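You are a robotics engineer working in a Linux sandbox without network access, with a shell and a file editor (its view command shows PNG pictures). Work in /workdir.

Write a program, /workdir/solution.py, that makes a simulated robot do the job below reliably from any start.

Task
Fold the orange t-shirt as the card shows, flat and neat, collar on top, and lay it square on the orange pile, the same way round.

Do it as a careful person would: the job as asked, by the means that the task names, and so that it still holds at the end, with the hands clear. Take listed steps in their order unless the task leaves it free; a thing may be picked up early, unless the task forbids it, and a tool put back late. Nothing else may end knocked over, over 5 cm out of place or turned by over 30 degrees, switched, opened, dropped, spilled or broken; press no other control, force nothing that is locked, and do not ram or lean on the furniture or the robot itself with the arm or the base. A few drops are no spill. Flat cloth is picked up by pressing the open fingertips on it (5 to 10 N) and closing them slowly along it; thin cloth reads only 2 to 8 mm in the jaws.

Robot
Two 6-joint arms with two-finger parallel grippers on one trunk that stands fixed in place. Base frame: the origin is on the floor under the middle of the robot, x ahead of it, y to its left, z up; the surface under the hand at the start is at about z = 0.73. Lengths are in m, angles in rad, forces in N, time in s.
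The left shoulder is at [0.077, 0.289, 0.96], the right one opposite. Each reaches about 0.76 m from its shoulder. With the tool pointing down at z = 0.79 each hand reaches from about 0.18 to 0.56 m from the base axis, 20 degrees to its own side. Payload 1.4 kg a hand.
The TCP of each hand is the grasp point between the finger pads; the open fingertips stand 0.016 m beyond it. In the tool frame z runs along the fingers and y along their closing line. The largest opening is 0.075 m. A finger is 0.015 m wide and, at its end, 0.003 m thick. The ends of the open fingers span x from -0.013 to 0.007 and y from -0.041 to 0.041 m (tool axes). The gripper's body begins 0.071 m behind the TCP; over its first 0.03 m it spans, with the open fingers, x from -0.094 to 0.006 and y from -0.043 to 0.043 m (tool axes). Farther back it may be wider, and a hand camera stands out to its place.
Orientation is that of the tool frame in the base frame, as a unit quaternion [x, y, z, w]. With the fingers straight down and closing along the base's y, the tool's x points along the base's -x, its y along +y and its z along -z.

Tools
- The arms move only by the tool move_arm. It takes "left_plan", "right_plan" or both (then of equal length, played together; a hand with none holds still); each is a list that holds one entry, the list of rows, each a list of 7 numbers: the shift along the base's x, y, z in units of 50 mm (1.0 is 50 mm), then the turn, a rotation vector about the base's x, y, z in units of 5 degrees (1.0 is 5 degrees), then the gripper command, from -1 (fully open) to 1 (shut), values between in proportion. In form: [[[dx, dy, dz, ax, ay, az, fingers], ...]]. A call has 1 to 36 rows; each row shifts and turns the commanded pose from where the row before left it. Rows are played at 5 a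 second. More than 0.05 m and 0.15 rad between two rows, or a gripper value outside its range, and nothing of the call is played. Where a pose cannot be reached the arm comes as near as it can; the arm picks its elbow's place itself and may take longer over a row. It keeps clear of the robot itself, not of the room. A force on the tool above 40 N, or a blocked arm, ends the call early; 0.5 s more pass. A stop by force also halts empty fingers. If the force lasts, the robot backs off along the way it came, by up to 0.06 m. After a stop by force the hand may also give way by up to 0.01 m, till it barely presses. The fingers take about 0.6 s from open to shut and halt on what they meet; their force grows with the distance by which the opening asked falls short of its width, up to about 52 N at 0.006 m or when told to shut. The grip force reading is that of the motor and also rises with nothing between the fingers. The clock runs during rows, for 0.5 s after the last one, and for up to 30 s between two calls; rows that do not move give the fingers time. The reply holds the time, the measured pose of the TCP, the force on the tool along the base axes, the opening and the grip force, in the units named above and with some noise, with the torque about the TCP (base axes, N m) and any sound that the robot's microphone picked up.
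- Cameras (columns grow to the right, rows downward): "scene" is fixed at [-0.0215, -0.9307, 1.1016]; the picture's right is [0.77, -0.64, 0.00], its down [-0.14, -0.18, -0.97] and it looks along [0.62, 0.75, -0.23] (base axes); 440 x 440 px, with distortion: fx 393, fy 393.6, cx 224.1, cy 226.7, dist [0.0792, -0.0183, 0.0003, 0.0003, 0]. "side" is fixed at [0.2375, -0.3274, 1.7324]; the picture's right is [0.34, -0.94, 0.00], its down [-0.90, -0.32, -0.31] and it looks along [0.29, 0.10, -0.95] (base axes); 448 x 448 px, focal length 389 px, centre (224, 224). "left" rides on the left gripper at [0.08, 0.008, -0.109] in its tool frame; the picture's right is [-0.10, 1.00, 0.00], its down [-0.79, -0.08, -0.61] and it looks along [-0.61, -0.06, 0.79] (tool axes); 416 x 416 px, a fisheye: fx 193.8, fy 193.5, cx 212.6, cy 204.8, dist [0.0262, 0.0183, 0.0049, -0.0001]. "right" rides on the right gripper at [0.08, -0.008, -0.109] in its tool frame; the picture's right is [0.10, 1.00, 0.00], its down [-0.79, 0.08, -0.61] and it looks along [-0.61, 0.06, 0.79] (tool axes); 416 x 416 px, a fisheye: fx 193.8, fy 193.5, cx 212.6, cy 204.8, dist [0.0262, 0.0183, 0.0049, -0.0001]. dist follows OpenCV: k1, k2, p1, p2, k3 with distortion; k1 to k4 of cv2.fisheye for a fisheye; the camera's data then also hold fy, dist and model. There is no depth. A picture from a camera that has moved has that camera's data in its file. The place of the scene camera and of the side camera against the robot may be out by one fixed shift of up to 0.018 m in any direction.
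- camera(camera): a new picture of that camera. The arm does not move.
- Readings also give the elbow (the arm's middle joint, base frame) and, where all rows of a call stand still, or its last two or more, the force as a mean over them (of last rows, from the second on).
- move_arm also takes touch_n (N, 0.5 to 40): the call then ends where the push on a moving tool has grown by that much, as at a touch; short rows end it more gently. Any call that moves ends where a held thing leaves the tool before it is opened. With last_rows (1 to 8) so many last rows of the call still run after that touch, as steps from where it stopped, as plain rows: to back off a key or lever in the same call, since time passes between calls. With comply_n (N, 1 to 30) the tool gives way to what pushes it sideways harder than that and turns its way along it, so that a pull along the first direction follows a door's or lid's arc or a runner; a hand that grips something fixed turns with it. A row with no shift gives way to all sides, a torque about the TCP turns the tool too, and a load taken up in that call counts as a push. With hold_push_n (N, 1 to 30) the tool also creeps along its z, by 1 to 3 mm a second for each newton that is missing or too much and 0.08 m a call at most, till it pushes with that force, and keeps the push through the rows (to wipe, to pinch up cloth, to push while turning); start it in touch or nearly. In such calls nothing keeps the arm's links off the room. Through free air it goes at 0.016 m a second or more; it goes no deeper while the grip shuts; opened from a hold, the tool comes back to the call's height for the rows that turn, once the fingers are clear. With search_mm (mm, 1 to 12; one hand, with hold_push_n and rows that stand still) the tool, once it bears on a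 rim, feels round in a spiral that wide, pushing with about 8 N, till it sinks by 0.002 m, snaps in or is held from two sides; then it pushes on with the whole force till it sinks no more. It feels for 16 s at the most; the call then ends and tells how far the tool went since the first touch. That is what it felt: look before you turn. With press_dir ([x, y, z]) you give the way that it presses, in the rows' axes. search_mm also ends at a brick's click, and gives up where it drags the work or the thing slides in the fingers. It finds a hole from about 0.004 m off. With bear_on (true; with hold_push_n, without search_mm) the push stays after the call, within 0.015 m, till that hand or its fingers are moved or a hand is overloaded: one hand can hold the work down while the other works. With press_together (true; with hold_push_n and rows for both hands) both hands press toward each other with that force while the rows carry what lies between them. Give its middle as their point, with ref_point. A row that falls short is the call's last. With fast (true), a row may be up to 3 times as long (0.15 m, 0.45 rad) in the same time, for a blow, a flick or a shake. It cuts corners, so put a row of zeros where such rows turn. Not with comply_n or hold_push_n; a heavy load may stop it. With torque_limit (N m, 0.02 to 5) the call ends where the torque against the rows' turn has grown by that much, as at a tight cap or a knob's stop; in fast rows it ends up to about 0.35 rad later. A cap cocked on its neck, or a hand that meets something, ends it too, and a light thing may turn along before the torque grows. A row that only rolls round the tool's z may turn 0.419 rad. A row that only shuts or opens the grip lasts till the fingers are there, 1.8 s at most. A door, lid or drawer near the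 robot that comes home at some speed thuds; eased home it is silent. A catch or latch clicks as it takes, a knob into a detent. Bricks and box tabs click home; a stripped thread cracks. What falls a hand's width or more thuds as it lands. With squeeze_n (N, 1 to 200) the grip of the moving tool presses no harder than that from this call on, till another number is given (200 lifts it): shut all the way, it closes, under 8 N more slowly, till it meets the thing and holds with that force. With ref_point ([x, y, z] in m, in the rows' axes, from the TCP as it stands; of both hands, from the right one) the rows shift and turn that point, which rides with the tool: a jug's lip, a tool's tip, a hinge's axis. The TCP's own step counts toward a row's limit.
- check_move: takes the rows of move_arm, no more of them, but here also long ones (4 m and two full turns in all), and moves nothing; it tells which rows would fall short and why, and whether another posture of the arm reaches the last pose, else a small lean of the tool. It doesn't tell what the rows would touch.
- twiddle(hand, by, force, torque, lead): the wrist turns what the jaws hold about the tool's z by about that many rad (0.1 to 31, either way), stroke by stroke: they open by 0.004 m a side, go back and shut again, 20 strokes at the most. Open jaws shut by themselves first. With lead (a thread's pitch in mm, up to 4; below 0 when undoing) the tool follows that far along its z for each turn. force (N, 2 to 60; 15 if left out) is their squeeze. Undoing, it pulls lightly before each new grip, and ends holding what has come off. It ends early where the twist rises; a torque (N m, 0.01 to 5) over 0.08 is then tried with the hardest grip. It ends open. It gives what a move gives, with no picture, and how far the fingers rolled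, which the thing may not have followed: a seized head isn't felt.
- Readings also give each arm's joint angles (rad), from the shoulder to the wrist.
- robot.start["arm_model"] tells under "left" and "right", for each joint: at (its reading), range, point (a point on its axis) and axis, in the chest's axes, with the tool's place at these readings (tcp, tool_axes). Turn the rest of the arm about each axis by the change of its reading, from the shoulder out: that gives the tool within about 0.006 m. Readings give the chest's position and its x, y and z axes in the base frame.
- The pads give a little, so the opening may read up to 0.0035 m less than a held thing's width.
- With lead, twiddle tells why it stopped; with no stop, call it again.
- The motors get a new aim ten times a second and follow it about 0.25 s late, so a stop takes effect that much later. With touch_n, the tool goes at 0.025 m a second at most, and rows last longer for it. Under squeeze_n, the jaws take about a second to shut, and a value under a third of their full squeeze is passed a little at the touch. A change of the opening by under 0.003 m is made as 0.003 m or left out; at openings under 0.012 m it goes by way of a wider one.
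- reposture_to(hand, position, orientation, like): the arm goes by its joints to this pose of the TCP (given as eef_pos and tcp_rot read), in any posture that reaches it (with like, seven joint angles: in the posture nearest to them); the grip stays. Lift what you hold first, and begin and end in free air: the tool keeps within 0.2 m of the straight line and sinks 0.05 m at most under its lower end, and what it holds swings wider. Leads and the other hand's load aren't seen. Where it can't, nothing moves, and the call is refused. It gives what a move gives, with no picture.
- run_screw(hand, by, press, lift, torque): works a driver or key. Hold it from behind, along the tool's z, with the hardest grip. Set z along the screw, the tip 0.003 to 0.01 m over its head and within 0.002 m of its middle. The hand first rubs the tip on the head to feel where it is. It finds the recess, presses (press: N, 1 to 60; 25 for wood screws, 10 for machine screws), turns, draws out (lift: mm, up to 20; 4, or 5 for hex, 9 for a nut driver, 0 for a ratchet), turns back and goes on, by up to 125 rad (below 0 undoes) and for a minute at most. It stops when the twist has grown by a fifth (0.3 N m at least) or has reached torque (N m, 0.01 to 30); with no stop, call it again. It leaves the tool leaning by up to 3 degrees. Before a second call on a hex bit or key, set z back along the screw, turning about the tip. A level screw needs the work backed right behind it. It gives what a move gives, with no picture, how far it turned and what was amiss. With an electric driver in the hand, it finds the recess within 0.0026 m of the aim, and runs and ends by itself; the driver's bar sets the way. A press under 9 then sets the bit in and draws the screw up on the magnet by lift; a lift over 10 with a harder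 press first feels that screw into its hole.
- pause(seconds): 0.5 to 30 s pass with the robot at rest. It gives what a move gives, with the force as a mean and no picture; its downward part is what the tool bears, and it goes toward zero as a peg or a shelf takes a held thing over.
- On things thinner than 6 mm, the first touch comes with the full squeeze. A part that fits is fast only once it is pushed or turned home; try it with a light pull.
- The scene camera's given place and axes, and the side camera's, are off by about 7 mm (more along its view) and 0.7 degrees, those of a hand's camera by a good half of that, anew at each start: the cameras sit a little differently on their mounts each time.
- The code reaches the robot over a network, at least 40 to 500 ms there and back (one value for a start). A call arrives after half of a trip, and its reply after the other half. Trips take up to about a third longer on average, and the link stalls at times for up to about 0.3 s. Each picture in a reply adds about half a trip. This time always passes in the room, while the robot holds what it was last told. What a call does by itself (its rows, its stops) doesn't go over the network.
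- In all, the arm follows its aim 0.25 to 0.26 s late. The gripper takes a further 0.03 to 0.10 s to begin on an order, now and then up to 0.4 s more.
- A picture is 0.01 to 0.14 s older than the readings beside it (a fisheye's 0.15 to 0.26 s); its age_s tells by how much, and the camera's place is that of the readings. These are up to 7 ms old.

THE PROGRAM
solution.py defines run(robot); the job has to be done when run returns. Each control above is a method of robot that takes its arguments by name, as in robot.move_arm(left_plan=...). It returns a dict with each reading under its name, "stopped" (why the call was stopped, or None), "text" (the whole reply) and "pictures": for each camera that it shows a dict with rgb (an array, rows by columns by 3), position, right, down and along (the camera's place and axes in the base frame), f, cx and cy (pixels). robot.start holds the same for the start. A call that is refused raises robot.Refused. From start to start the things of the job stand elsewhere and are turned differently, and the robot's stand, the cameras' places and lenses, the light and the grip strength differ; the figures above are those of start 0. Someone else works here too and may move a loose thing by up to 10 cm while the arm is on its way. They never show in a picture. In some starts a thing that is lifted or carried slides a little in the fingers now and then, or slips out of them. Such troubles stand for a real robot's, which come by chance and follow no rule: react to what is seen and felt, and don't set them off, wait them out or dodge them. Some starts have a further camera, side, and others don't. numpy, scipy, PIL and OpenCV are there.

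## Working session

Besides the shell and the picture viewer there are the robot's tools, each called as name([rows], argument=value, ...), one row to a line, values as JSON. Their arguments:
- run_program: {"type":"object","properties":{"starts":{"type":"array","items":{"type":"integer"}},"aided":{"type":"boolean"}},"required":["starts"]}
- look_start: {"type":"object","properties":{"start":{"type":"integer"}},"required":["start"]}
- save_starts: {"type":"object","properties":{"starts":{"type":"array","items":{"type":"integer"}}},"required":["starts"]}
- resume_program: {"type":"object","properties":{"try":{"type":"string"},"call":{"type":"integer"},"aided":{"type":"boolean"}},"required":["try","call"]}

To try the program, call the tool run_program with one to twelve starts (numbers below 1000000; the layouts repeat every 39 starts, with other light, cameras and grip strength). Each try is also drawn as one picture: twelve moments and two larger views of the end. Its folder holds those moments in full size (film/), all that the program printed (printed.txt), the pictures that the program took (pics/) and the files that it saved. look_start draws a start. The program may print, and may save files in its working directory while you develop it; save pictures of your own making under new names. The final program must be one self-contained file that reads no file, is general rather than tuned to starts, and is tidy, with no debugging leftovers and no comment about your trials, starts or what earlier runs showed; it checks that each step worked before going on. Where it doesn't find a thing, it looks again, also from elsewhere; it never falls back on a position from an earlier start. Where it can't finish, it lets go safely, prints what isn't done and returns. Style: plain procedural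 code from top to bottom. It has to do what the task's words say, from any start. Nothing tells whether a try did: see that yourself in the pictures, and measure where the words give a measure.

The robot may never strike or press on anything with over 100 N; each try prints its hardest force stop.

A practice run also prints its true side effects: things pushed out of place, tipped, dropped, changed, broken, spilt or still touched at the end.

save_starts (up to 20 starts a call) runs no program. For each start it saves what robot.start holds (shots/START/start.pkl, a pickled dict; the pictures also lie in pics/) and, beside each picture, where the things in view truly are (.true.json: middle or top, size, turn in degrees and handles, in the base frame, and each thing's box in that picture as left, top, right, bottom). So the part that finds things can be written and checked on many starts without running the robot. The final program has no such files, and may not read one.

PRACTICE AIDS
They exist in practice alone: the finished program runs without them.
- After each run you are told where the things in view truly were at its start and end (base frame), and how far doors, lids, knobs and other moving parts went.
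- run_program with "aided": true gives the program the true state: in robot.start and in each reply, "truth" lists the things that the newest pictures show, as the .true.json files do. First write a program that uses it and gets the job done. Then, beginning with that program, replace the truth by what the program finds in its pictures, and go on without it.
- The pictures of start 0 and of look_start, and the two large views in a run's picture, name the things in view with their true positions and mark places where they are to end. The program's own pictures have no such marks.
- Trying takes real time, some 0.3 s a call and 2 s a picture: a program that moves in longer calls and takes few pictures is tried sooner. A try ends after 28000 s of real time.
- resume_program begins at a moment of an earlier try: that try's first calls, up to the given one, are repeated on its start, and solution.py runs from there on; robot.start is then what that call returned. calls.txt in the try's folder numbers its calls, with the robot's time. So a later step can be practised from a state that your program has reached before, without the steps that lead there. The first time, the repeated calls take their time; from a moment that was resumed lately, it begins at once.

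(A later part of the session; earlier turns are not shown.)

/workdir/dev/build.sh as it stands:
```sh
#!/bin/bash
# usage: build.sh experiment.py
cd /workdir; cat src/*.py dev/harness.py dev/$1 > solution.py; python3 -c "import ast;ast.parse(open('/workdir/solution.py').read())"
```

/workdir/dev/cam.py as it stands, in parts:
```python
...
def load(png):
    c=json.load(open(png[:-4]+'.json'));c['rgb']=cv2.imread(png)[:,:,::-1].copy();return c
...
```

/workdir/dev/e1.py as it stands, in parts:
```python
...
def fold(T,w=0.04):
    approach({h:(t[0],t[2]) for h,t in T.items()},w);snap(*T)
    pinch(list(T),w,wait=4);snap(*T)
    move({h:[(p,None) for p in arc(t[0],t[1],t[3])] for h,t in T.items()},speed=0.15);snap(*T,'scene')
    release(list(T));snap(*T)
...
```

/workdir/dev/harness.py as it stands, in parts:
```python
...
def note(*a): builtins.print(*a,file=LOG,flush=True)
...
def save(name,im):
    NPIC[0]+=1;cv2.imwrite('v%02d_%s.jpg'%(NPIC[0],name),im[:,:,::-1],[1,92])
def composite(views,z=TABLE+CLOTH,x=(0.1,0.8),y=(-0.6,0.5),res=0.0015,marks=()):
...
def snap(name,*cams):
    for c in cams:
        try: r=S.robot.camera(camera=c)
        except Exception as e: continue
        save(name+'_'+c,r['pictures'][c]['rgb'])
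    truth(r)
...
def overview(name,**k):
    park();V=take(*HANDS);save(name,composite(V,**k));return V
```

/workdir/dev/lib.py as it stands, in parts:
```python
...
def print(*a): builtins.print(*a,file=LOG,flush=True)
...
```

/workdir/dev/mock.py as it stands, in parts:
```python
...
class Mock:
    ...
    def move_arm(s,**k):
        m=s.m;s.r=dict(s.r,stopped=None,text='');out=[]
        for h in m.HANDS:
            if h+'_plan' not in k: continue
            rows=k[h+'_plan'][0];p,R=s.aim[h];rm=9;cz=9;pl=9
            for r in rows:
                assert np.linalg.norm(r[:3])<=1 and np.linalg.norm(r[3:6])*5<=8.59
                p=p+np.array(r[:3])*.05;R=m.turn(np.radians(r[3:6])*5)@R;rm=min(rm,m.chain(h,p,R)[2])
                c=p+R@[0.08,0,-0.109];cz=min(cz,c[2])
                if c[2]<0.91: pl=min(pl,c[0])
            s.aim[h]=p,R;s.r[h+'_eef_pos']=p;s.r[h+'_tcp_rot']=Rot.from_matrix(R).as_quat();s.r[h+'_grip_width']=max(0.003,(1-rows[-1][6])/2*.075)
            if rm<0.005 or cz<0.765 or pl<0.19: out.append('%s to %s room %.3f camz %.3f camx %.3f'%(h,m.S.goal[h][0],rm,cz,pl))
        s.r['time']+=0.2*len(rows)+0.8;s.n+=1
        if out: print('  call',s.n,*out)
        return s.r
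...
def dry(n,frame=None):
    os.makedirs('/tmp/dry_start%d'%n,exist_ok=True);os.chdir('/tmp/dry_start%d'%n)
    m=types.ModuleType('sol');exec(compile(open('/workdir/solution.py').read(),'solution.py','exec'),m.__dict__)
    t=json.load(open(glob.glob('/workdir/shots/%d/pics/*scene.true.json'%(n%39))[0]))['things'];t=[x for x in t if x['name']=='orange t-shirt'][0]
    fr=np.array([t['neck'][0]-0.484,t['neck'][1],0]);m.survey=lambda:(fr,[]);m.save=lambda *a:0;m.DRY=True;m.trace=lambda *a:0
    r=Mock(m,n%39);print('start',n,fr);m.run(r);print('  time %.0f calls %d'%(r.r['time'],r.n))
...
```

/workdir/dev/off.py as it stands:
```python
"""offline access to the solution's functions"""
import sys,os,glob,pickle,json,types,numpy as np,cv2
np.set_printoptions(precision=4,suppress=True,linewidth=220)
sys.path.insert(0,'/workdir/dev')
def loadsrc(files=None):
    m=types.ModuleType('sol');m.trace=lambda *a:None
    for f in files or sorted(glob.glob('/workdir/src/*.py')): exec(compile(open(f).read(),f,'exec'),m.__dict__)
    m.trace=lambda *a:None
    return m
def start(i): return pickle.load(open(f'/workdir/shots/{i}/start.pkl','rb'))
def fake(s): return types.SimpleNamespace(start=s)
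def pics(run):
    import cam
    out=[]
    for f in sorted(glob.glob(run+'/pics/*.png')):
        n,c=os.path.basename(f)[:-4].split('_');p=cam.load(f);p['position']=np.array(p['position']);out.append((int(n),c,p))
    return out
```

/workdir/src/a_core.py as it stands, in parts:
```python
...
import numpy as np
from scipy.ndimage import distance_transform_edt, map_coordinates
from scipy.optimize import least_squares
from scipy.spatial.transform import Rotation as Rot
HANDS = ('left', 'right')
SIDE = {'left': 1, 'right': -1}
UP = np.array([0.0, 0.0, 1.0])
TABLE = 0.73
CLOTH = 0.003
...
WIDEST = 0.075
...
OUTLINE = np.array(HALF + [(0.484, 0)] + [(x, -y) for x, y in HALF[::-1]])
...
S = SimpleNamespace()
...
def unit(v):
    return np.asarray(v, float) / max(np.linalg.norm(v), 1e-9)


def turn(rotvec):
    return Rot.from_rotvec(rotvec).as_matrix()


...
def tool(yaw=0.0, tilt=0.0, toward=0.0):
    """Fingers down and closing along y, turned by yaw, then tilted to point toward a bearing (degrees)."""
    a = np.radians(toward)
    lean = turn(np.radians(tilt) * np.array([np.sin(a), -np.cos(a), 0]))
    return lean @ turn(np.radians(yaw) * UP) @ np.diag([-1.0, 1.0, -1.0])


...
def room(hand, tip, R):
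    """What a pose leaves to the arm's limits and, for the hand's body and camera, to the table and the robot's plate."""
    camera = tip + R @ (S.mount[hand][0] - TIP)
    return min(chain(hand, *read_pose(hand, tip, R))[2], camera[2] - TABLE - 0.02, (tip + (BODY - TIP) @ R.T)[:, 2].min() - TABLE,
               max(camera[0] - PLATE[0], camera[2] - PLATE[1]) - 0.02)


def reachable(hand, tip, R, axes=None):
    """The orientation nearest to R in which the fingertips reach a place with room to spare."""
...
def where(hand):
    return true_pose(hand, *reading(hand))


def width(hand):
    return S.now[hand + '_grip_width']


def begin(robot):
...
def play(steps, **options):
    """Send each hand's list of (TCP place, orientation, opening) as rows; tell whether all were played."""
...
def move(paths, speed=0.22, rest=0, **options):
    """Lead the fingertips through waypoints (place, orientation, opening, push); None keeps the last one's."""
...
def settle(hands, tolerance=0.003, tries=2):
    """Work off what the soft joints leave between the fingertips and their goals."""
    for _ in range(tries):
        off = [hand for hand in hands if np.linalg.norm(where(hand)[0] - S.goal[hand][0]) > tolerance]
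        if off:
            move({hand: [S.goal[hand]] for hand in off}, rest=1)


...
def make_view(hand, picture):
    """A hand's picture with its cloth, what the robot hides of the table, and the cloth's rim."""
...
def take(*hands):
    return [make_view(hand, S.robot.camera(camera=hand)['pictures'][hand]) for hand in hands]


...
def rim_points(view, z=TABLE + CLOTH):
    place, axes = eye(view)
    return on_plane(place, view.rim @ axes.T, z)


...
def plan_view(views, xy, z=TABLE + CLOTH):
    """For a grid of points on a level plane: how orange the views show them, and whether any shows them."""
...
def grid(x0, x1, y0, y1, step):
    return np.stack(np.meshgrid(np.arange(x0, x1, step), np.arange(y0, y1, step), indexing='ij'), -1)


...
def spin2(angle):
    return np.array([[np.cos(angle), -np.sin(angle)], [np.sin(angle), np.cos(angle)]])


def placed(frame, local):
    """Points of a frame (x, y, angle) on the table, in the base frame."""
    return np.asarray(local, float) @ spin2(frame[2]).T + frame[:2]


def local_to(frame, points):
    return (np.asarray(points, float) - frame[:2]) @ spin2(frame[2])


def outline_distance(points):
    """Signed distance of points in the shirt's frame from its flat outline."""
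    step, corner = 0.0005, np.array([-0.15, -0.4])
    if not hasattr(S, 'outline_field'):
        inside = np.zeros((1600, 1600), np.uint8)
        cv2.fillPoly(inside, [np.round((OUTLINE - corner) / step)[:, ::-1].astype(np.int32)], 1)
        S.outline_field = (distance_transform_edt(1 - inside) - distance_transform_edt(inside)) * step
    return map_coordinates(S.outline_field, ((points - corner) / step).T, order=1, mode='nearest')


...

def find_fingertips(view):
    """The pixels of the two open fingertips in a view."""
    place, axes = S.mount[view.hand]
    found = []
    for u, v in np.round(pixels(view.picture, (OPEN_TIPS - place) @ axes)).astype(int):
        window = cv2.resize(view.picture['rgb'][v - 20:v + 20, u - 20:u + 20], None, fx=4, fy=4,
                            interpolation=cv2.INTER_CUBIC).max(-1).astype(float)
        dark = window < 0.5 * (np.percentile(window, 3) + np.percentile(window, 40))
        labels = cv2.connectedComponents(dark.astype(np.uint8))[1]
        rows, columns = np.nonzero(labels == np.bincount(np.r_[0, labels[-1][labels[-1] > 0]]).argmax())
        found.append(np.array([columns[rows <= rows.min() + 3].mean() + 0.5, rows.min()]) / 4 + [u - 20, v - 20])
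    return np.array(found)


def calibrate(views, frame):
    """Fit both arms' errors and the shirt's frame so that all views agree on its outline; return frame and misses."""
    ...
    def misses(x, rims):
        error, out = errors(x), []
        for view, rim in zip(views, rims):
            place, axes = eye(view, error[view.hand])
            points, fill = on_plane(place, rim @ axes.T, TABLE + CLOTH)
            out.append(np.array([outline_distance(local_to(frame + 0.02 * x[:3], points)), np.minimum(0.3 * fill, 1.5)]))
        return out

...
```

View /tmp/s.png

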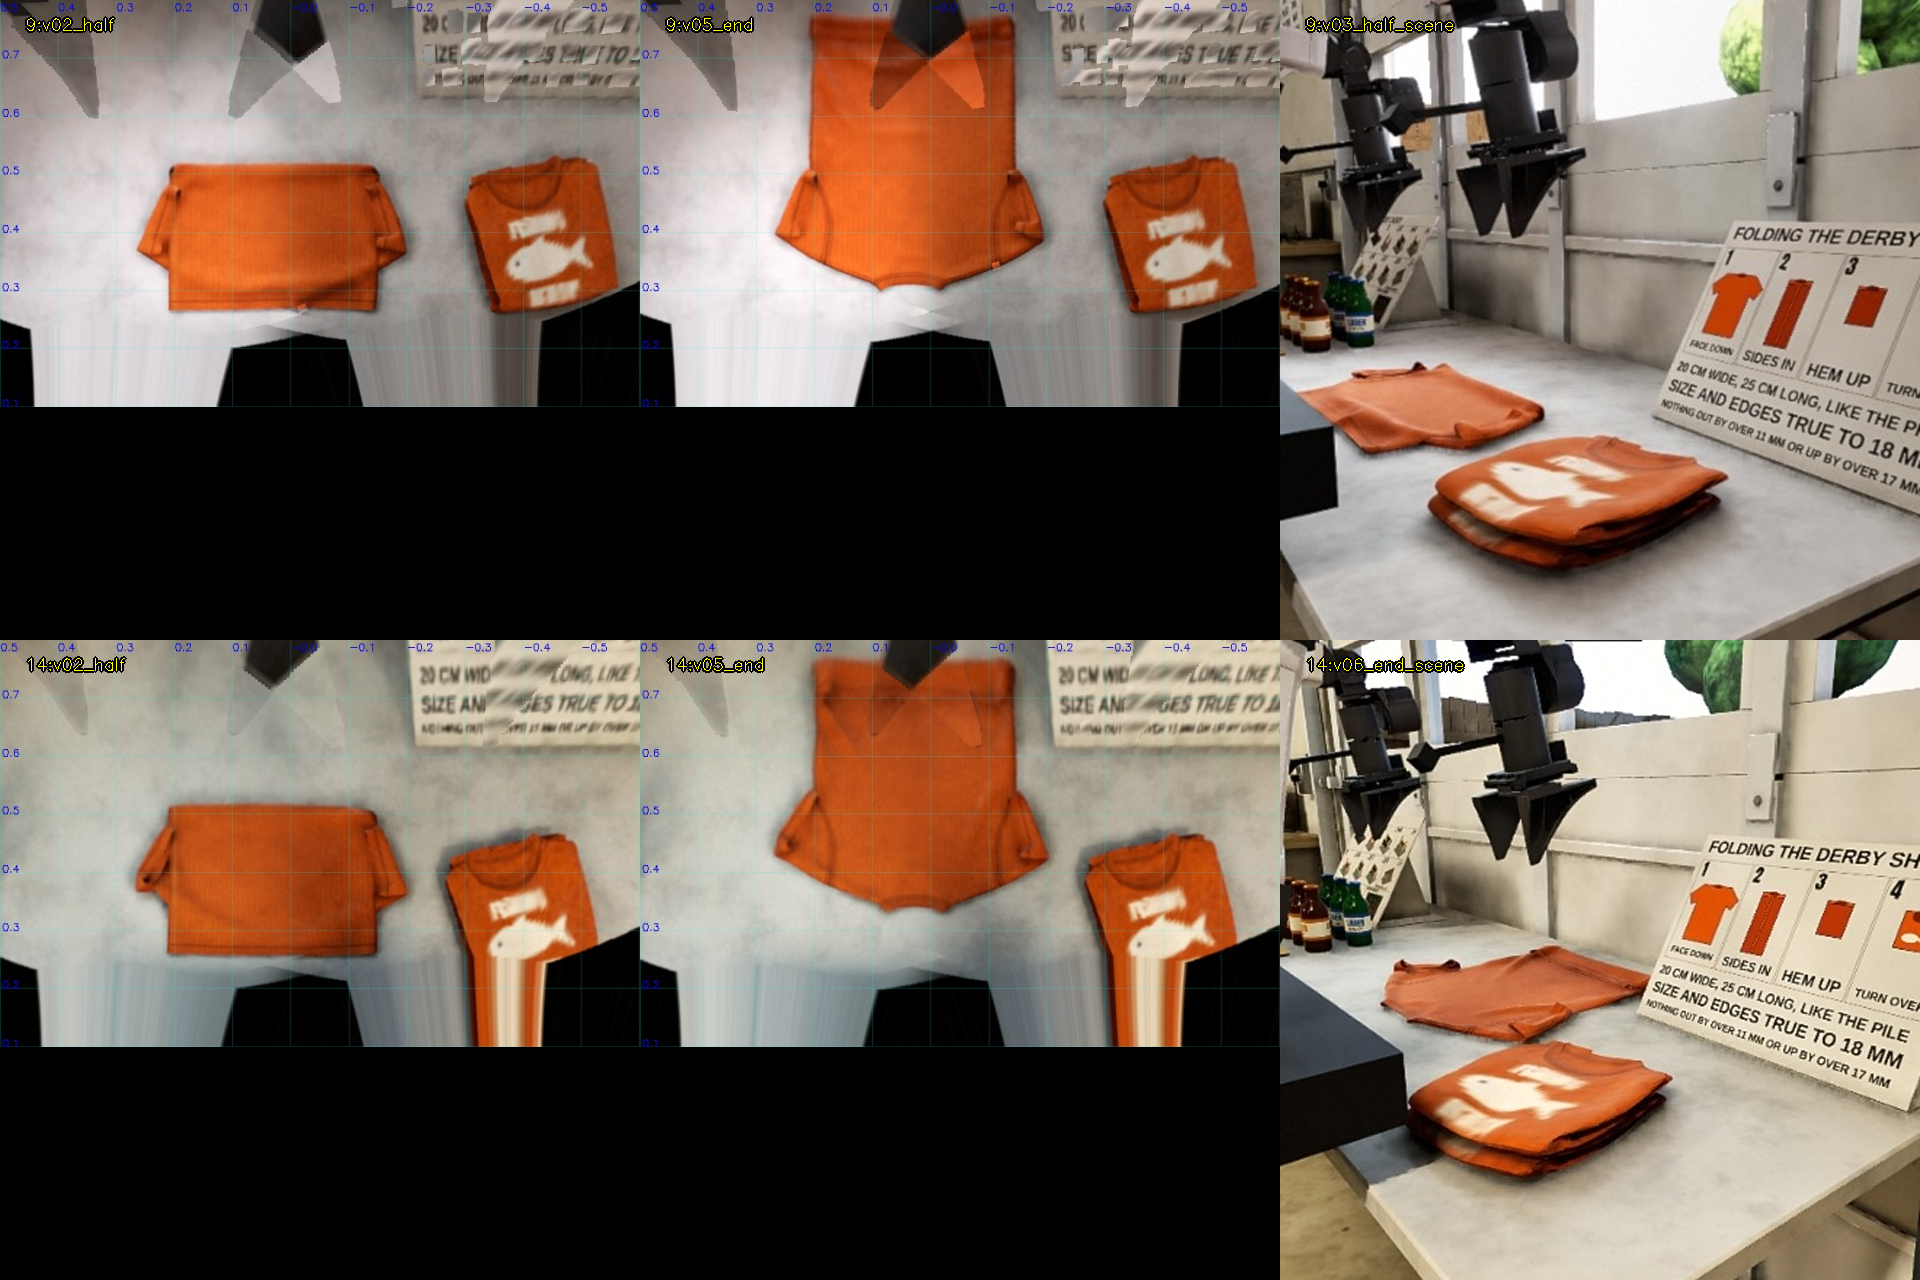

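```bash
cd /workdir
python3 - <<'E'
import pickle,glob,json,numpy as np
for n in (9,14,8,0):
    R=pickle.load(open(f'/workdir/runs/009_start{n}/rec.pkl','rb'))
    for i,(a,r) in enumerate(R):
        if i and R[i-1][1]['left_grip_width']>0.03 and r['left_grip_width']<0.01: print(n,round(r['time']-R[i-1][1]['time'],1),r['text'].split('\n')[0][:200],[l for l in r['text'].split('\n') if 'finger_force' in l])
for n in range(20):
    T=json.load(open(glob.glob(f'/workdir/shots/{n}/pics/*scene.true.json')[0]))['things']
    s=[t for t in T if t['name']=='orange t-shirt'][0];p=[t for t in T if t['name'].startswith('folded') and t['centre'][2]>0.75][0]
    c=np.array(p['centre'][:2]);print(n,round(s['neck'][0]-.484,3),s['neck'][1],c,p['yaw']+90,'rel',np.round(c-[s['neck'][0]-.484,s['neck'][1]],3))
E
sed -n 1,12p runs/009_start9/calls.txt | cut -c1-200
```

```text
9 12.1 time: 45.6 ['left_finger_force: 5.9', 'right_finger_force: 49.9']
9 2.9 time: 70.0 ['left_finger_force: 43.5', 'right_finger_force: 50.5']
14 3.0 time: 33.7 ['left_finger_force: 35.6', 'right_finger_force: 42.9']
14 7.2 time: 59.8 ['left_finger_force: 4.5', 'right_finger_force: 47.1']
8 3.2 time: 38.8 ['left_finger_force: 52.8', 'right_finger_force: 55.3']
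8 7.6 time: 68.6 ['left_finger_force: 7.3', 'right_finger_force: 54.9']
0 7.1 time: 41.4 ['left_finger_force: 52.4', 'right_finger_force: 0.1']
0 2.1 time: 57.1 ['left_finger_force: 37.2', 'right_finger_force: 0.1']
0 3.0 time: 108.2 ['left_finger_force: 29.0', 'right_finger_force: 52.0']
0 0.224 -0.05 [ 0.345 -0.417] 2.0 rel [ 0.121 -0.367]
1 0.174 -0.05 [ 0.351 -0.454] 21.0 rel [ 0.177 -0.404]
2 0.174 0.05 [ 0.327 -0.324] 7.0 rel [ 0.153 -0.374]
3 0.224 0.1 [ 0.372 -0.257] -5.0 rel [ 0.148 -0.357]
4 0.174 0.0 [ 0.333 -0.378] -15.0 rel [ 0.159 -0.378]
5 0.174 0.05 [ 0.33  -0.358] 9.0 rel [ 0.156 -0.408]
6 0.174 0.0 [ 0.336 -0.402] -9.0 rel [ 0.162 -0.402]
7 0.174 0.05 [ 0.369 -0.349] -1.0 rel [ 0.195 -0.399]
8 0.224 0.05 [ 0.394 -0.347] 15.0 rel [ 0.17  -0.397]
9 0.174 0.0 [ 0.391 -0.419] 13.0 rel [ 0.217 -0.419]
10 0.224 -0.1 [ 0.381 -0.475] 8.0 rel [ 0.157 -0.375]
11 0.224 0.1 [ 0.449 -0.318] 12.0 rel [ 0.225 -0.418]
12 0.174 0.0 [ 0.317 -0.372] 1.0 rel [ 0.143 -0.372]
13 0.174 0.05 [ 0.383 -0.364] 14.0 rel [ 0.209 -0.414]
14 0.174 0.0 [ 0.33  -0.386] 15.0 rel [ 0.156 -0.386]
15 0.174 0.0 [ 0.317 -0.371] 5.0 rel [ 0.143 -0.371]
16 0.224 -0.05 [ 0.37  -0.428] -1.0 rel [ 0.146 -0.378]
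17 0.174 -0.05 [ 0.316 -0.436] -1.0 rel [ 0.142 -0.386]
18 0.174 -0.05 [ 0.317 -0.431] 2.0 rel [ 0.143 -0.381]
19 0.174 0.0 [ 0.347 -0.402] -1.0 rel [ 0.173 -0.402]
1 1.4 s move_arm
2 1.6 s camera
3 1.9 s camera
4 6.2 s move_arm
5 6.4 s camera
6 6.7 s camera
7 9.4 s move_arm
8 9.6 s camera
9 9.9 s camera
10 12.5 s move_arm
11 12.6 s camera
12 12.9 s camera
```

```bash
cd /workdir; python3 - <<'E'
s=open('src/a_core.py').read()
a=s.index('def outline_distance');b=s.index('def find_fingertips')
new='''def outline_distance(outline, points):
    """Signed distance of points from an anticlockwise or clockwise outline; below 0 inside."""
    edges = np.roll(outline, -1, 0) - outline
    dx, dy = points[:, :1] - outline[:, 0], points[:, 1:] - outline[:, 1]
    t = np.clip((dx * edges[:, 0] + dy * edges[:, 1]) / (edges ** 2).sum(1), 0, 1)
    distance = np.sqrt(((dx - t * edges[:, 0]) ** 2 + (dy - t * edges[:, 1]) ** 2).min(1))
    crossed = ((dy < 0) != (dy < edges[:, 1])) & ((dx * edges[:, 1] - dy * edges[:, 0]) * edges[:, 1] < 0)
    return np.where(crossed.sum(1) % 2, -distance, distance)


def spot(views, outline, angles, z=TABLE + CLOTH, allowed=None):
    """The frame in which an outline best covers the orange in the views, and how well it does."""
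    step, middle = 0.01, (outline.min(0) + outline.max(0)) / 2
    xy, patch = grid(-0.3, 1.2, -1.1, 1.0, step), grid(-0.4, 0.4001, -0.4, 0.4001, step)
    cloth, seen = plan_view(views, xy, z)
    evidence = np.where(seen, 2 * cloth - 1, 0).astype(np.float32)
    centres = xy[40:-40, 40:-40]
    best = (-np.inf, None)
    for angle in angles:
        d = outline_distance(outline, patch.reshape(-1, 2) @ spin2(angle) + middle).reshape(patch.shape[:2])
        template = np.where(d < 0, 1, np.where(d < 0.04, -1, 0)).astype(np.float32)
        score = cv2.matchTemplate(evidence, template, cv2.TM_CCORR) / np.abs(template).sum()
        if allowed:
            score[~allowed(centres)] = -1
        i, j = np.unravel_index(score.argmax(), score.shape)
        if score[i, j] > best[0]:
            best = score[i, j], np.r_[centres[i, j] - spin2(angle) @ middle, angle]
    return best[1], best[0]


def rim_of(views, z):
    """The cloth's rim on a level plane as the views show it from fairly near."""
    points, fill = map(np.concatenate, zip(*[rim_points(view, z) for view in views]))
    return points[fill > 1.5]


def refine(points, outline, frame):
    """The frame in which an outline fits the rim points near it best."""
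    for gate in (0.03, 0.015):
        near = points[np.abs(outline_distance(outline, local_to(frame, points))) < gate]
        if len(near) > 20:
            frame = least_squares(lambda f: outline_distance(outline, local_to(f, near)), frame,
                                  loss='cauchy', f_scale=gate / 5, x_scale=[1, 1, 4]).x
    return frame


def edge(points, a, b, gate=0.03):
    """The two ends of the straight edge that the rim shows near the line from a to b, or None."""
    a, b = np.asarray(a, float), np.asarray(b, float)
    along = unit(b - a)
    across = np.array([-along[1], along[0]])
    t, d = (points - a) @ along / np.linalg.norm(b - a), (points - a) @ across
    near = (t > 0) & (t < 1) & (np.abs(d) < gate)
    if near.sum() < 8:
        return None
    t, d = t[near], d[near]
    ends = least_squares(lambda e: np.r_[e[0] + t * (e[1] - e[0]) - d, 0.2 * (e[1] - e[0])], [np.median(d)] * 2,
                         loss='cauchy', f_scale=0.003).x
    return np.array([a + ends[0] * across, b + ends[1] * across])


'''
s=s[:a]+new+s[b:]
s=s.replace("outline_distance(local_to(frame + 0.02 * x[:3], points))","outline_distance(OUTLINE, local_to(frame + 0.02 * x[:3], points))")
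s=s.replace("from scipy.ndimage import distance_transform_edt, map_coordinates\n","")
s=s.replace('"""Signed distance of points from an anticlockwise or clockwise outline; below 0 inside."""','"""Signed distance of points from an outline; below 0 inside."""')
open('src/a_core.py','w').write(s)
E
cat > src/b_hands.py <<'E'


# ---------------------------------------------------------------- looking and handling

def at_height(xy, z):
    return np.array([xy[0], xy[1], z])


def facing(hand, lean=0.0, yaw=0.0):
    """Closing along x with the camera outboard, leaning toward the other hand, then turned by yaw (degrees)."""
    return tool(yaw - 90 * SIDE[hand], lean, yaw - 90 * SIDE[hand])


def level(hand, xy, R, z=TABLE + CLOTH):
    """R, tilted about its closing line as far as it takes to reach a place with both fingertips level."""
    return reachable(hand, at_height(xy, z), R, [R[:, 1], -R[:, 1]])


def survey():
    """Look at the flat shirt from many postures and learn the arms' errors from its outline."""
    move({hand: [((0.36, 0.17 * SIDE[hand], 0.99), tool(0, 10), WIDEST)] for hand in HANDS}, rest=3)
    views = take(*HANDS)
    frame, cover = spot(views, OUTLINE, np.radians(np.arange(-180, 180, 6)))
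    middle = np.clip(placed(frame, [0.25, 0])[1], -0.1, 0.1)
    for x, y, z, yaw, tilt, toward in ((0.31, 0.12, 0.84, 0, 0, 0), (0.43, 0.16, 0.86, 45, 12, -20),
                                      (0.56, 0.17, 1.05, 0, 50, -10), (0.58, 0.13, 0.86, -15, 35, -15),
                                      (0.46, 0.24, 0.88, -45, 0, 0), (0.31, 0.17, 0.87, -95, 0, 0),
                                      (0.42, 0.19, 0.97, -90, 15, -90)):
        move({hand: [((x, middle + s * y, z), tool(s * yaw, tilt, s * toward))] for hand, s in SIDE.items()}, rest=3)
        views += take(*HANDS)
    frame, misses = calibrate(views, frame)
    note('survey', frame, cover, np.round(np.array(misses) * 1e3, 1), *[S.error[h] for h in HANDS])
    return frame, views


def raised(hand, z=0.82):
    """A waypoint straight above the fingertips."""
    return at_height(where(hand)[0], max(where(hand)[0][2], z)), None, None, 0


def look(centre):
    """Pictures of both hands from above a place on the table."""
    x = np.clip(centre[0], 0.3, 0.5)
    move({hand: [raised(hand), ((x, centre[1] + 0.19 * s, 0.97), facing(hand, 15), WIDEST)] for hand, s in SIDE.items()},
         speed=0.24, rest=3)
    return take(*HANDS)


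def touch_down(grips, opening, push):
    """Set the fingertips down at their (place, orientation) and press."""
    move({hand: [(tip + 0.07 * UP, R, opening, 0), (tip + 0.03 * UP,), (tip + 0.012 * UP,)]
          for hand, (tip, R) in grips.items()}, rest=1)
    settle(grips, 0.004, 1)
    move({hand: [(tip,), (None, None, None, push)] for hand, (tip, R) in grips.items()}, rest=1)


def pinch(grips, opening=0.04, push=8):
    """Press the open fingertips on the cloth and close them slowly along it; tell whether all hands hold it."""
    touch_down(grips, opening, push)
    openings = [*np.linspace(opening, 0, 6)[1:], 0, 0]
    play({hand: [(S.aim[hand][0] - 0.0004 * (k % 2) * UP, S.aim[hand][1], w) for k, w in enumerate(openings, 1)]
          for hand in grips})
    for hand in grips:
        S.goal[hand] = (*where(hand), 0.0, push)
    note('PINCH', [(h, np.round((where(h)[0] - grips[h][0]) * 1e3), width(h), S.now[h + '_finger_force']) for h in grips])
    return all(width(hand) > 0.001 for hand in grips)


def let_go(hands, opening=0.03):
    move({hand: [(S.goal[hand][0] + 0.0005 * UP, None, opening, 0), (S.goal[hand][0] + 0.001 * UP,),
                 (S.goal[hand][0] + 0.002 * UP,), (S.goal[hand][0] + 0.07 * UP,)] for hand in hands}, speed=0.18)


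def frame_at(centre, angle, local_centre):
    return np.r_[np.asarray(centre) - spin2(angle) @ local_centre, angle]


def slide(frame, stops, spots, yaws, z=TABLE + CLOTH, middle=(0.25, 0.0)):
    """Slide the shirt under two shut fingertips at its own spots, its middle going through stops (x, y, angle)."""
    touch_down({hand: (at_height(placed(frame, spots[hand]), z), tool(yaws[hand])) for hand in HANDS}, 0, 4)
    last, paths = np.r_[placed(frame, middle), frame[2]], {hand: [] for hand in HANDS}
    for stop in np.array(stops):
        count = int(np.ceil(abs(stop[2] - last[2]) / 0.13 + 0.001))
        for x, y, angle in np.linspace(last, stop, count + 1)[1:]:
            for hand in HANDS:
                place = placed(frame_at((x, y), angle, middle), spots[hand])
                paths[hand].append((at_height(place, z), tool(yaws[hand] + np.degrees(angle - frame[2]))))
        last = stop
    move(paths, speed=0.18, rest=1)
    return frame_at(last[:2], last[2], middle)


def locate(views, outline, guess, z=TABLE + CLOTH):
    """The frame of an outline that should lie near a guess, how well it covers the cloth, and the cloth's rim."""
    centre = placed(guess, (outline.min(0) + outline.max(0)) / 2)
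    frame, cover = spot(views, outline, guess[2] + np.radians(np.arange(-40, 41, 4)), z,
                        lambda xy: np.linalg.norm(xy - centre, axis=-1) < 0.15)
    points = rim_of(views, z)
    return refine(points, outline, frame), cover, points
E
cat > dev/e5.py <<'E'
DRY=False
def seq(*W): return {h:[w[h] for w in W] for h in W[0]}
def cut(lo,hi):
    return np.array([(u,np.clip(v,lo,hi)) for u,v in [(0,.182),(.297,.182),(.281,.218),(.383,.279),(.455,.155)]*(hi>0.2)+[(0,hi),(0.476,hi)]*(hi<0.2)+[(.5,.058),(.484,0.03),(.484,-0.03),(.5,-.058)]+[(.455,-.155),(.383,-.279),(.281,-.218),(.297,-.182),(0,-.182)]*(lo<-0.2)+[(0.476,lo),(0,lo)]*(lo>-0.2)])
PILE=np.array([(-.122,-.1075),(.122,-.1075),(.122,.1075),(-.122,.1075)])
def see(name,outline,guess,z=TABLE+CLOTH):
    V=look(placed(guess,(outline.min(0)+outline.max(0))/2))
    if DRY: return guess,None
    f,cover,pts=locate(V,outline,guess,z);note('SEE',name,'guess',guess,'found',f,'cover %.2f'%cover)
    c=placed(f,[0.25,0]);save(name,composite(V,z,x=(0.12,0.8),y=(c[1]-0.36,c[1]+0.36),res=0.0013,marks=[placed(f,outline)]))
    return f,local_to(f,pts)
def run(robot):
    begin(robot)
    frame,views=survey();c0=frame[1];h0=frame[0]
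    lay,wB,T={9:('out',.04,1),12:('in',.04,1),14:('out',.03,2),8:('in',.03,2),15:('out',.05,3),19:('in',.05,3),
       0:('out',.04,1),10:('in',.04,2),3:('out',.04,2),11:('in',.04,3),1:('out',.04,3),16:('out',.04,4)}[START]
    if DRY: pile=np.array([h0+0.16,c0-0.39,0])
    else:
        pile,cover=spot(views,PILE,np.radians(np.arange(-44,45,4)),0.768,lambda xy:outline_distance(OUTLINE,local_to(frame,xy.reshape(-1,2))).reshape(xy.shape[:2])>0.08);note('pile0',pile,cover)
    V=[]
    for dy,yaw in((0.03,0),(0.08,90)):
        move({'right':[((pile[0]+(0.08 if yaw==0 else 0.02),pile[1]+(0.0 if yaw==0 else dy),0.93),tool(yaw,6))]},rest=3);V+=take('right')
    if not DRY:
        for v in V: note('pile',refine(rim_of([v],0.768),PILE,pile))
        pile=refine(rim_of(V,0.768),PILE,pile);note('PILE',pile,np.degrees(pile[2])-90)
        save('pile',composite(V,0.768,x=(pile[0]-.2,pile[0]+.2),y=(pile[1]-.2,pile[1]+.2),res=0.001,marks=[placed(pile,PILE)]))
    move({'right':[((0.45,-0.2,0.95),facing('right',10))]})
    q=-np.pi/2;yc=c0+0.08;xc=0.46 if lay=='out' else 0.41
    g=slide(frame,[(0.47,c0+0.085,q*0.3),(0.47,c0+0.085,q*0.7),(xc,yc-(0 if lay=='out' else 0.04),q)],{'left':(0.11,0.14),'right':(0.39,-0.15)},{'left':0,'right':90})
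    f,_=see('turned',OUTLINE,g)
    a=-1 if lay=='out' else 1;vA=0.108
    pinch({h:(at_height(placed(f,[u,a*vA]),0.733),facing(h)) for h,u in(('left',0.014),('right',0.459))})
    yy=np.linalg.norm((where('left')[0]-where('right')[0])[:2])/2+0.002;xp=placed(f,[0.25,a*vA])[0]
    def wp(x,z,tilt,*r): return {h:((x,yc+0.013+s*yy,z),tool(-s*90,tilt),*r) for h,s in SIDE.items()}
    if lay=='out':
        move(seq(wp(xp,0.76,0,0,0),wp(xp,0.95,10),wp(0.32,1.10,30),wp(0.25,1.145,35)),speed=0.18,rest=3);snap('hang','scene')
        move(seq(wp(0.255,1.125,30),wp(0.44,0.94,10),wp(0.62,0.765,25),wp(0.63,0.75,27)),speed=0.17);xA=0.63
    else:
        move(seq(wp(xp,0.76,0,0,0),wp(xp,0.95,25),wp(0.58,1.10,55),wp(0.64,1.145,68)),speed=0.18,rest=3);snap('hang','scene')
        move(seq(wp(0.635,1.125,65),wp(0.45,0.94,15),wp(0.27,0.765,0),wp(0.26,0.75,0)),speed=0.17);xA=0.26
    let_go(HANDS)
    a=-a;O=cut(-1,0.105) if a<0 else cut(-0.105,1);O=cut(-1,0.105) if lay=='out' else cut(-0.105,1)
    b=-1 if lay=='out' else 1
    f,pts=see('flipped',O,frame_at((xA+b*0.105,yc),q,(0.25,0)));snap('flipped','scene')
    if not DRY: note('foldA',edge(pts,(0.04,-b*0.105),(0.44,-b*0.105)),'sideB',edge(pts,(0.02,b*0.182),(0.26,b*0.182)))
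    P={'left':np.array([0.014,b*(0.178-wB/2)]),'right':np.array([0.365,b*(0.262-wB/2)])}
    G={}
    for h in HANDS:
        p=placed(f,P[h]);R=facing(h,0,np.degrees(f[2]-q));tip=at_height(p,0.733)
        G[h]=(tip,R if room(h,tip,R)>0.008 else level(h,p,tool(0)))
    pinch(G,wB)
    L=0.103
    def pt(h,t,z):
        r=abs(P[h][1])-L;e=2*r-wB/2-0.01
        return at_height(placed(f,P[h]-[0,b*e*t]),0.733+z[0]+z[1]*r)
    move({h:[(pt(h,0.04,(0.015,0.1)),None,0,0),(pt(h,0.3,(0.005,0.65)),),(pt(h,0.55,(0.005,0.75)),),(pt(h,0.8,(0.015,0.5)),),(pt(h,1,(0.026,0)),turn(np.radians(-20*b)*np.array([0,1,0]))@G[h][1])] for h in HANDS},speed=0.15,rest=1)
    let_go(HANDS);O=cut(-0.105,0.105)
    f,pts=see('sides',O,f,0.738);snap('sides','scene')
    if not DRY: note('edges',edge(pts,(0.04,0.105),(0.44,0.105)),edge(pts,(0.04,-0.105),(0.44,-0.105)))
    cF=max(-0.03,c0-0.05)
    g=slide(f,[(0.48,(yc+cF)/2,q/2),(0.485,cF,0)],{'left':(0.06,0.065),'right':(0.42,-0.065)},{'left':-90,'right':0},z=0.738)
    f,pts=see('strip',O,g,0.738)
    yaw=np.degrees(f[2]);vv=0.075
    pinch({h:(at_height(placed(f,[0.026,s*vv]),0.736),facing(h,33,yaw)) for h,s in SIDE.items()},0.045)
    def wp(u,z,tilt,*r): return {h:(at_height(placed(f,[u,s*vv]),z),turn(np.radians(-tilt)*np.array([0,1,0]))@facing(h,33,yaw),*r) for h,s in SIDE.items()}
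    move(seq(wp(0.04,0.77,0,0,0),wp(0.15,0.87,0),wp(0.27,0.905,5),wp(0.39,0.85,30),wp(0.46,0.778,45)),speed=0.17,rest=1);snap('hem','scene')
    let_go(HANDS)
    O=np.array([(0.255,0.105),(0.495,0.105),(0.495,-0.105),(0.255,-0.105)])
    f,pts=see('packet',O,f,0.742);snap('packet','scene')
    if not DRY: note('packet',*[np.round(edge(pts,O[i]*.85+O[(i+1)%4]*.15,O[i]*.15+O[(i+1)%4]*.85),3).tolist() for i in range(4) if edge(pts,O[i]*.85+O[(i+1)%4]*.15,O[i]*.15+O[(i+1)%4]*.85) is not None])
    move({'left':[((0.35,0.35,0.97),facing('left',15))]})
    h='right';yaw=np.degrees(f[2]);py=np.degrees(pile[2]);w=0.055;m=w/2+0.004
    if T==1: p=placed(f,[0.255+m,0]);y0=90;d=np.array([-1,0]);y1=-90;L=0.244
    if T==2: p=placed(f,[0.375,-0.105+m]);y0=0;d=np.array([0,1]);y1=0;L=0.21
    if T==3: p=placed(f,[0.375,0.105-m]);y0=0;d=np.array([0,-1]);y1=0;L=0.21
    if T==4: p=placed(f,[0.48-m,0]);y0=0;d=np.array([1,0]);y1=-170;L=0.244
    R=level(h,p,tool(yaw+y0));pinch({h:(at_height(p,0.742),R)},w,10)
    into=unit(placed(f,[0.375,0])-p);free=L-w-0.004
    def pl(s,z,tilt=0): return (at_height(placed(pile,d*s),z),tool(py+y1,tilt,py+np.degrees(np.arctan2(-d[1],-d[0]))))
    mid=p+into*0.08;top=0.771+free+0.035
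    move({h:[(at_height(p,0.78),None,0,0),(at_height(mid,0.88),),(at_height(mid*[0.9,1],top),),(at_height((mid+placed(pile,-d*L/2))/2,top+0.01),tool((yaw+y0+py+y1)/2,15)),pl(-L/2,top)]},speed=0.15,rest=3);snap('carry','scene','side')
    move({h:[pl(-L/2+0.01,top-0.03),pl(-L/2+free-0.01,0.805,15),pl(-L/2+free,0.795,20)]},speed=0.12,rest=1);snap('laid','scene')
    let_go([h],0.05)
    V=[]
    for dy,yw in((0.03,0),(0.08,90)):
        move({'right':[raised(h,0.9),((pile[0]+(0.08 if yw==0 else 0.02),pile[1]+(0.0 if yw==0 else dy),0.95),tool(yw,6),WIDEST)]},rest=3);V+=take('right')
    if not DRY: save('end',composite(V,0.788,x=(pile[0]-.2,pile[0]+.2),y=(pile[1]-.2,pile[1]+.2),res=0.001,marks=[placed(pile,PILE)]));snap('end','scene')
E
sed -i "s/^def overview.*/def overview(name,c=(0.45,0),**k):/; s/    park();V=take(\*HANDS);save/    V=look(c);save/" dev/harness.py
python3 - <<'E'
s=open('/workdir/dev/mock.py').read()
s=s.replace("m.trace=lambda *a:0","m.trace=lambda *a:0;m.take=lambda *a:[]")
s=s.replace("s.r[h+'_grip_width']=","s.r[h+'_finger_force']=0;s.r[h+'_grip_width']=")
open('/workdir/dev/mock.py','w').write(s)
E
dev/build.sh e5.py; python3 dev/mock.py 9 12 14 8 15 19 0 10 3 11 1 16
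```

```text
start 9 [0.174 0.    0.   ]
  time 127 calls 46
start 12 [0.174 0.    0.   ]
  call 19 right to [ 0.607 -0.035  0.733] room 0.032 camz 0.743 camx 0.444
  call 20 right to [ 0.607 -0.035  0.733] room 0.032 camz 0.743 camx 0.444
  call 21 right to [ 0.359 -0.035  0.759] room 0.012 camz 0.761 camx 0.210
  time 133 calls 46
start 14 [0.174 0.    0.   ]
  call 39 right to [ 0.61   -0.1035  0.742 ] room 0.035 camz 0.762 camx 0.452
  call 40 right to [ 0.61   -0.1035  0.742 ] room 0.035 camz 0.762 camx 0.452
  time 124 calls 45
start 8 [0.224 0.05  0.   ]
  call 19 right to [0.612 0.015 0.733] room 0.019 camz 0.723 camx 0.441
  call 20 right to [0.612 0.015 0.733] room 0.019 camz 0.722 camx 0.441
  call 21 right to [0.349 0.015 0.759] room 0.013 camz 0.732 camx 0.200
  call 39 right to [ 0.61   -0.0735  0.742 ] room 0.021 camz 0.759 camx 0.452
  call 40 right to [ 0.61   -0.0735  0.742 ] room 0.021 camz 0.759 camx 0.452
  time 129 calls 45
start 15 [0.174 0.    0.   ]
  call 39 right to [0.61   0.0435 0.742 ] room 0.022 camz 0.704 camx 0.428
  call 40 right to [0.61   0.0435 0.742 ] room 0.022 camz 0.703 camx 0.428
  call 41 right to [ 0.334 -0.285  0.957] room 0.011 camz 0.707 camx 0.423
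  time 122 calls 45
start 19 [0.174 0.    0.   ]
  call 19 right to [ 0.602 -0.035  0.733] room 0.023 camz 0.750 camx 0.443
  call 20 right to [ 0.602 -0.035  0.733] room 0.023 camz 0.750 camx 0.443
  call 21 right to [ 0.369 -0.035  0.759] room 0.017 camz 0.762 camx 0.219
  call 39 right to [0.61   0.0435 0.742 ] room 0.022 camz 0.704 camx 0.428
  call 40 right to [0.61   0.0435 0.742 ] room 0.022 camz 0.703 camx 0.428
  call 41 right to [ 0.334 -0.285  0.957] room 0.011 camz 0.707 camx 0.423
  time 127 calls 45
start 0 [ 0.224 -0.05   0.   ]
  time 128 calls 46
start 10 [ 0.224 -0.1    0.   ]
  time 130 calls 46
start 3 [0.224 0.1   0.   ]
  call 39 right to [ 0.61   -0.0235  0.742 ] room 0.020 camz 0.741 camx 0.442
  call 40 right to [ 0.61   -0.0235  0.742 ] room 0.020 camz 0.741 camx 0.442
  call 41 right to [ 0.384 -0.395  0.957] room 0.010 camz 0.739 camx 0.434
  time 124 calls 45
start 11 [0.224 0.1   0.   ]
  call 17 right to [0.607 0.065 0.745] room 0.018 camz 0.752 camx 0.425
  call 19 right to [0.607 0.065 0.733] room 0.010 camz 0.717 camx 0.438
  call 20 right to [0.607 0.065 0.733] room 0.010 camz 0.716 camx 0.438
  call 21 right to [0.359 0.065 0.759] room 0.015 camz 0.720 camx 0.210
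  call 37 right to [0.61   0.1235 0.754 ] room 0.012 camz 0.757 camx 0.441
  call 38 right to [0.61   0.1235 0.754 ] room 0.018 camz 0.757 camx 0.461
  call 39 right to [0.61   0.1235 0.742 ] room 0.022 camz 0.705 camx 0.435
  call 40 right to [0.61   0.1235 0.742 ] room 0.022 camz 0.705 camx 0.435
  call 41 right to [ 0.384 -0.185  0.957] room 0.011 camz 0.703 camx 0.426
  time 129 calls 45
start 1 [ 0.174 -0.05   0.   ]
  call 39 right to [0.61   0.0435 0.742 ] room 0.022 camz 0.704 camx 0.428
  call 40 right to [0.61   0.0435 0.742 ] room 0.022 camz 0.703 camx 0.428
  call 41 right to [ 0.334 -0.335  0.957] room 0.011 camz 0.707 camx 0.423
  time 122 calls 45
start 16 [ 0.224 -0.05   0.   ]
  call 37 right to [ 0.6835 -0.03    0.754 ] room 0.021 camz 0.754 camx 0.490
  call 39 right to [ 0.6835 -0.03    0.742 ] room 0.009 camz 0.698 camx 0.500
  call 40 right to [ 0.6835 -0.03    0.742 ] room 0.009 camz 0.698 camx 0.500
  call 41 right to [ 0.262 -0.44   0.991] room 0.015 camz 0.690 camx 0.454
  call 45 right to [ 0.464 -0.44   0.95 ] room -0.075 camz 1.025 camx 9.000
  time 131 calls 46
```

```bash
cd /workdir; python3 - <<'E'
s=open('dev/e5.py').read()
a=s.index("    lay,wB,T={");b=s.index("    if DRY: pile=")
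s=s[:a]+"""    lay,wB,T={9:('out',.04,1),12:('in',.04,1),14:('out',.03,2),8:('out',.03,1),15:('out',.05,2),19:('in',.05,2),
       0:('out',.04,1),10:('in',.03,3),3:('out',.04,1),11:('out',.035,1),1:('in',.04,2),16:('out',.035,3)}[START]
"""+s[b:]
s=s.replace("cF=max(-0.03,c0-0.05)","cF=max(-0.03 if T<3 else -0.1,c0-0.05)")
open('dev/e5.py','w').write(s)
E
dev/build.sh e5.py; python3 - <<'E'
import sys;sys.path.insert(0,'/workdir/dev')
from off import *
import time
m=loadsrc();m.begin(fake(start(9)))
P=[(n,c,p) for n,c,p in pics('/workdir/runs/009_start9') if c in m.HANDS and n>0][:16]
V=[m.make_view(c,p) for n,c,p in P];t=time.time()
f,cv=m.spot(V[:2],m.OUTLINE,np.radians(np.arange(-180,180,6)));print(f,cv,time.time()-t)
f,ms=m.calibrate(V,f);print(f,ms*1e3,time.time()-t)
print(m.locate(V,m.OUTLINE,f+[0.03,0.02,0.1])[:2],time.time()-t)
PILE=np.array([(-.122,-.1075),(.122,-.1075),(.122,.1075),(-.122,.1075)])
print(m.spot(V,PILE,np.radians(np.arange(-44,45,4)),0.768,lambda xy:m.outline_distance(m.OUTLINE,m.local_to(f,xy.reshape(-1,2))).reshape(xy.shape[:2])>0.08),time.time()-t)
E
```

```text
[0.19 0.01 0.  ] 0.712661 0.1304798126220703
[ 0.1707  0.0014 -0.0026] [0.6143 1.0544 0.6605 0.7221 0.537  0.4577 1.2207 1.1197 0.3704 0.3681 0.8616 1.1154 1.0387 0.6743 0.897  0.7575] 2.490666151046753
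(array([ 0.1707,  0.0013, -0.0024]), np.float32(0.852827)) 2.7040984630584717
(array([ 0.38  , -0.41  ,  0.2094]), np.float32(0.61707085)) 2.914519786834717
```

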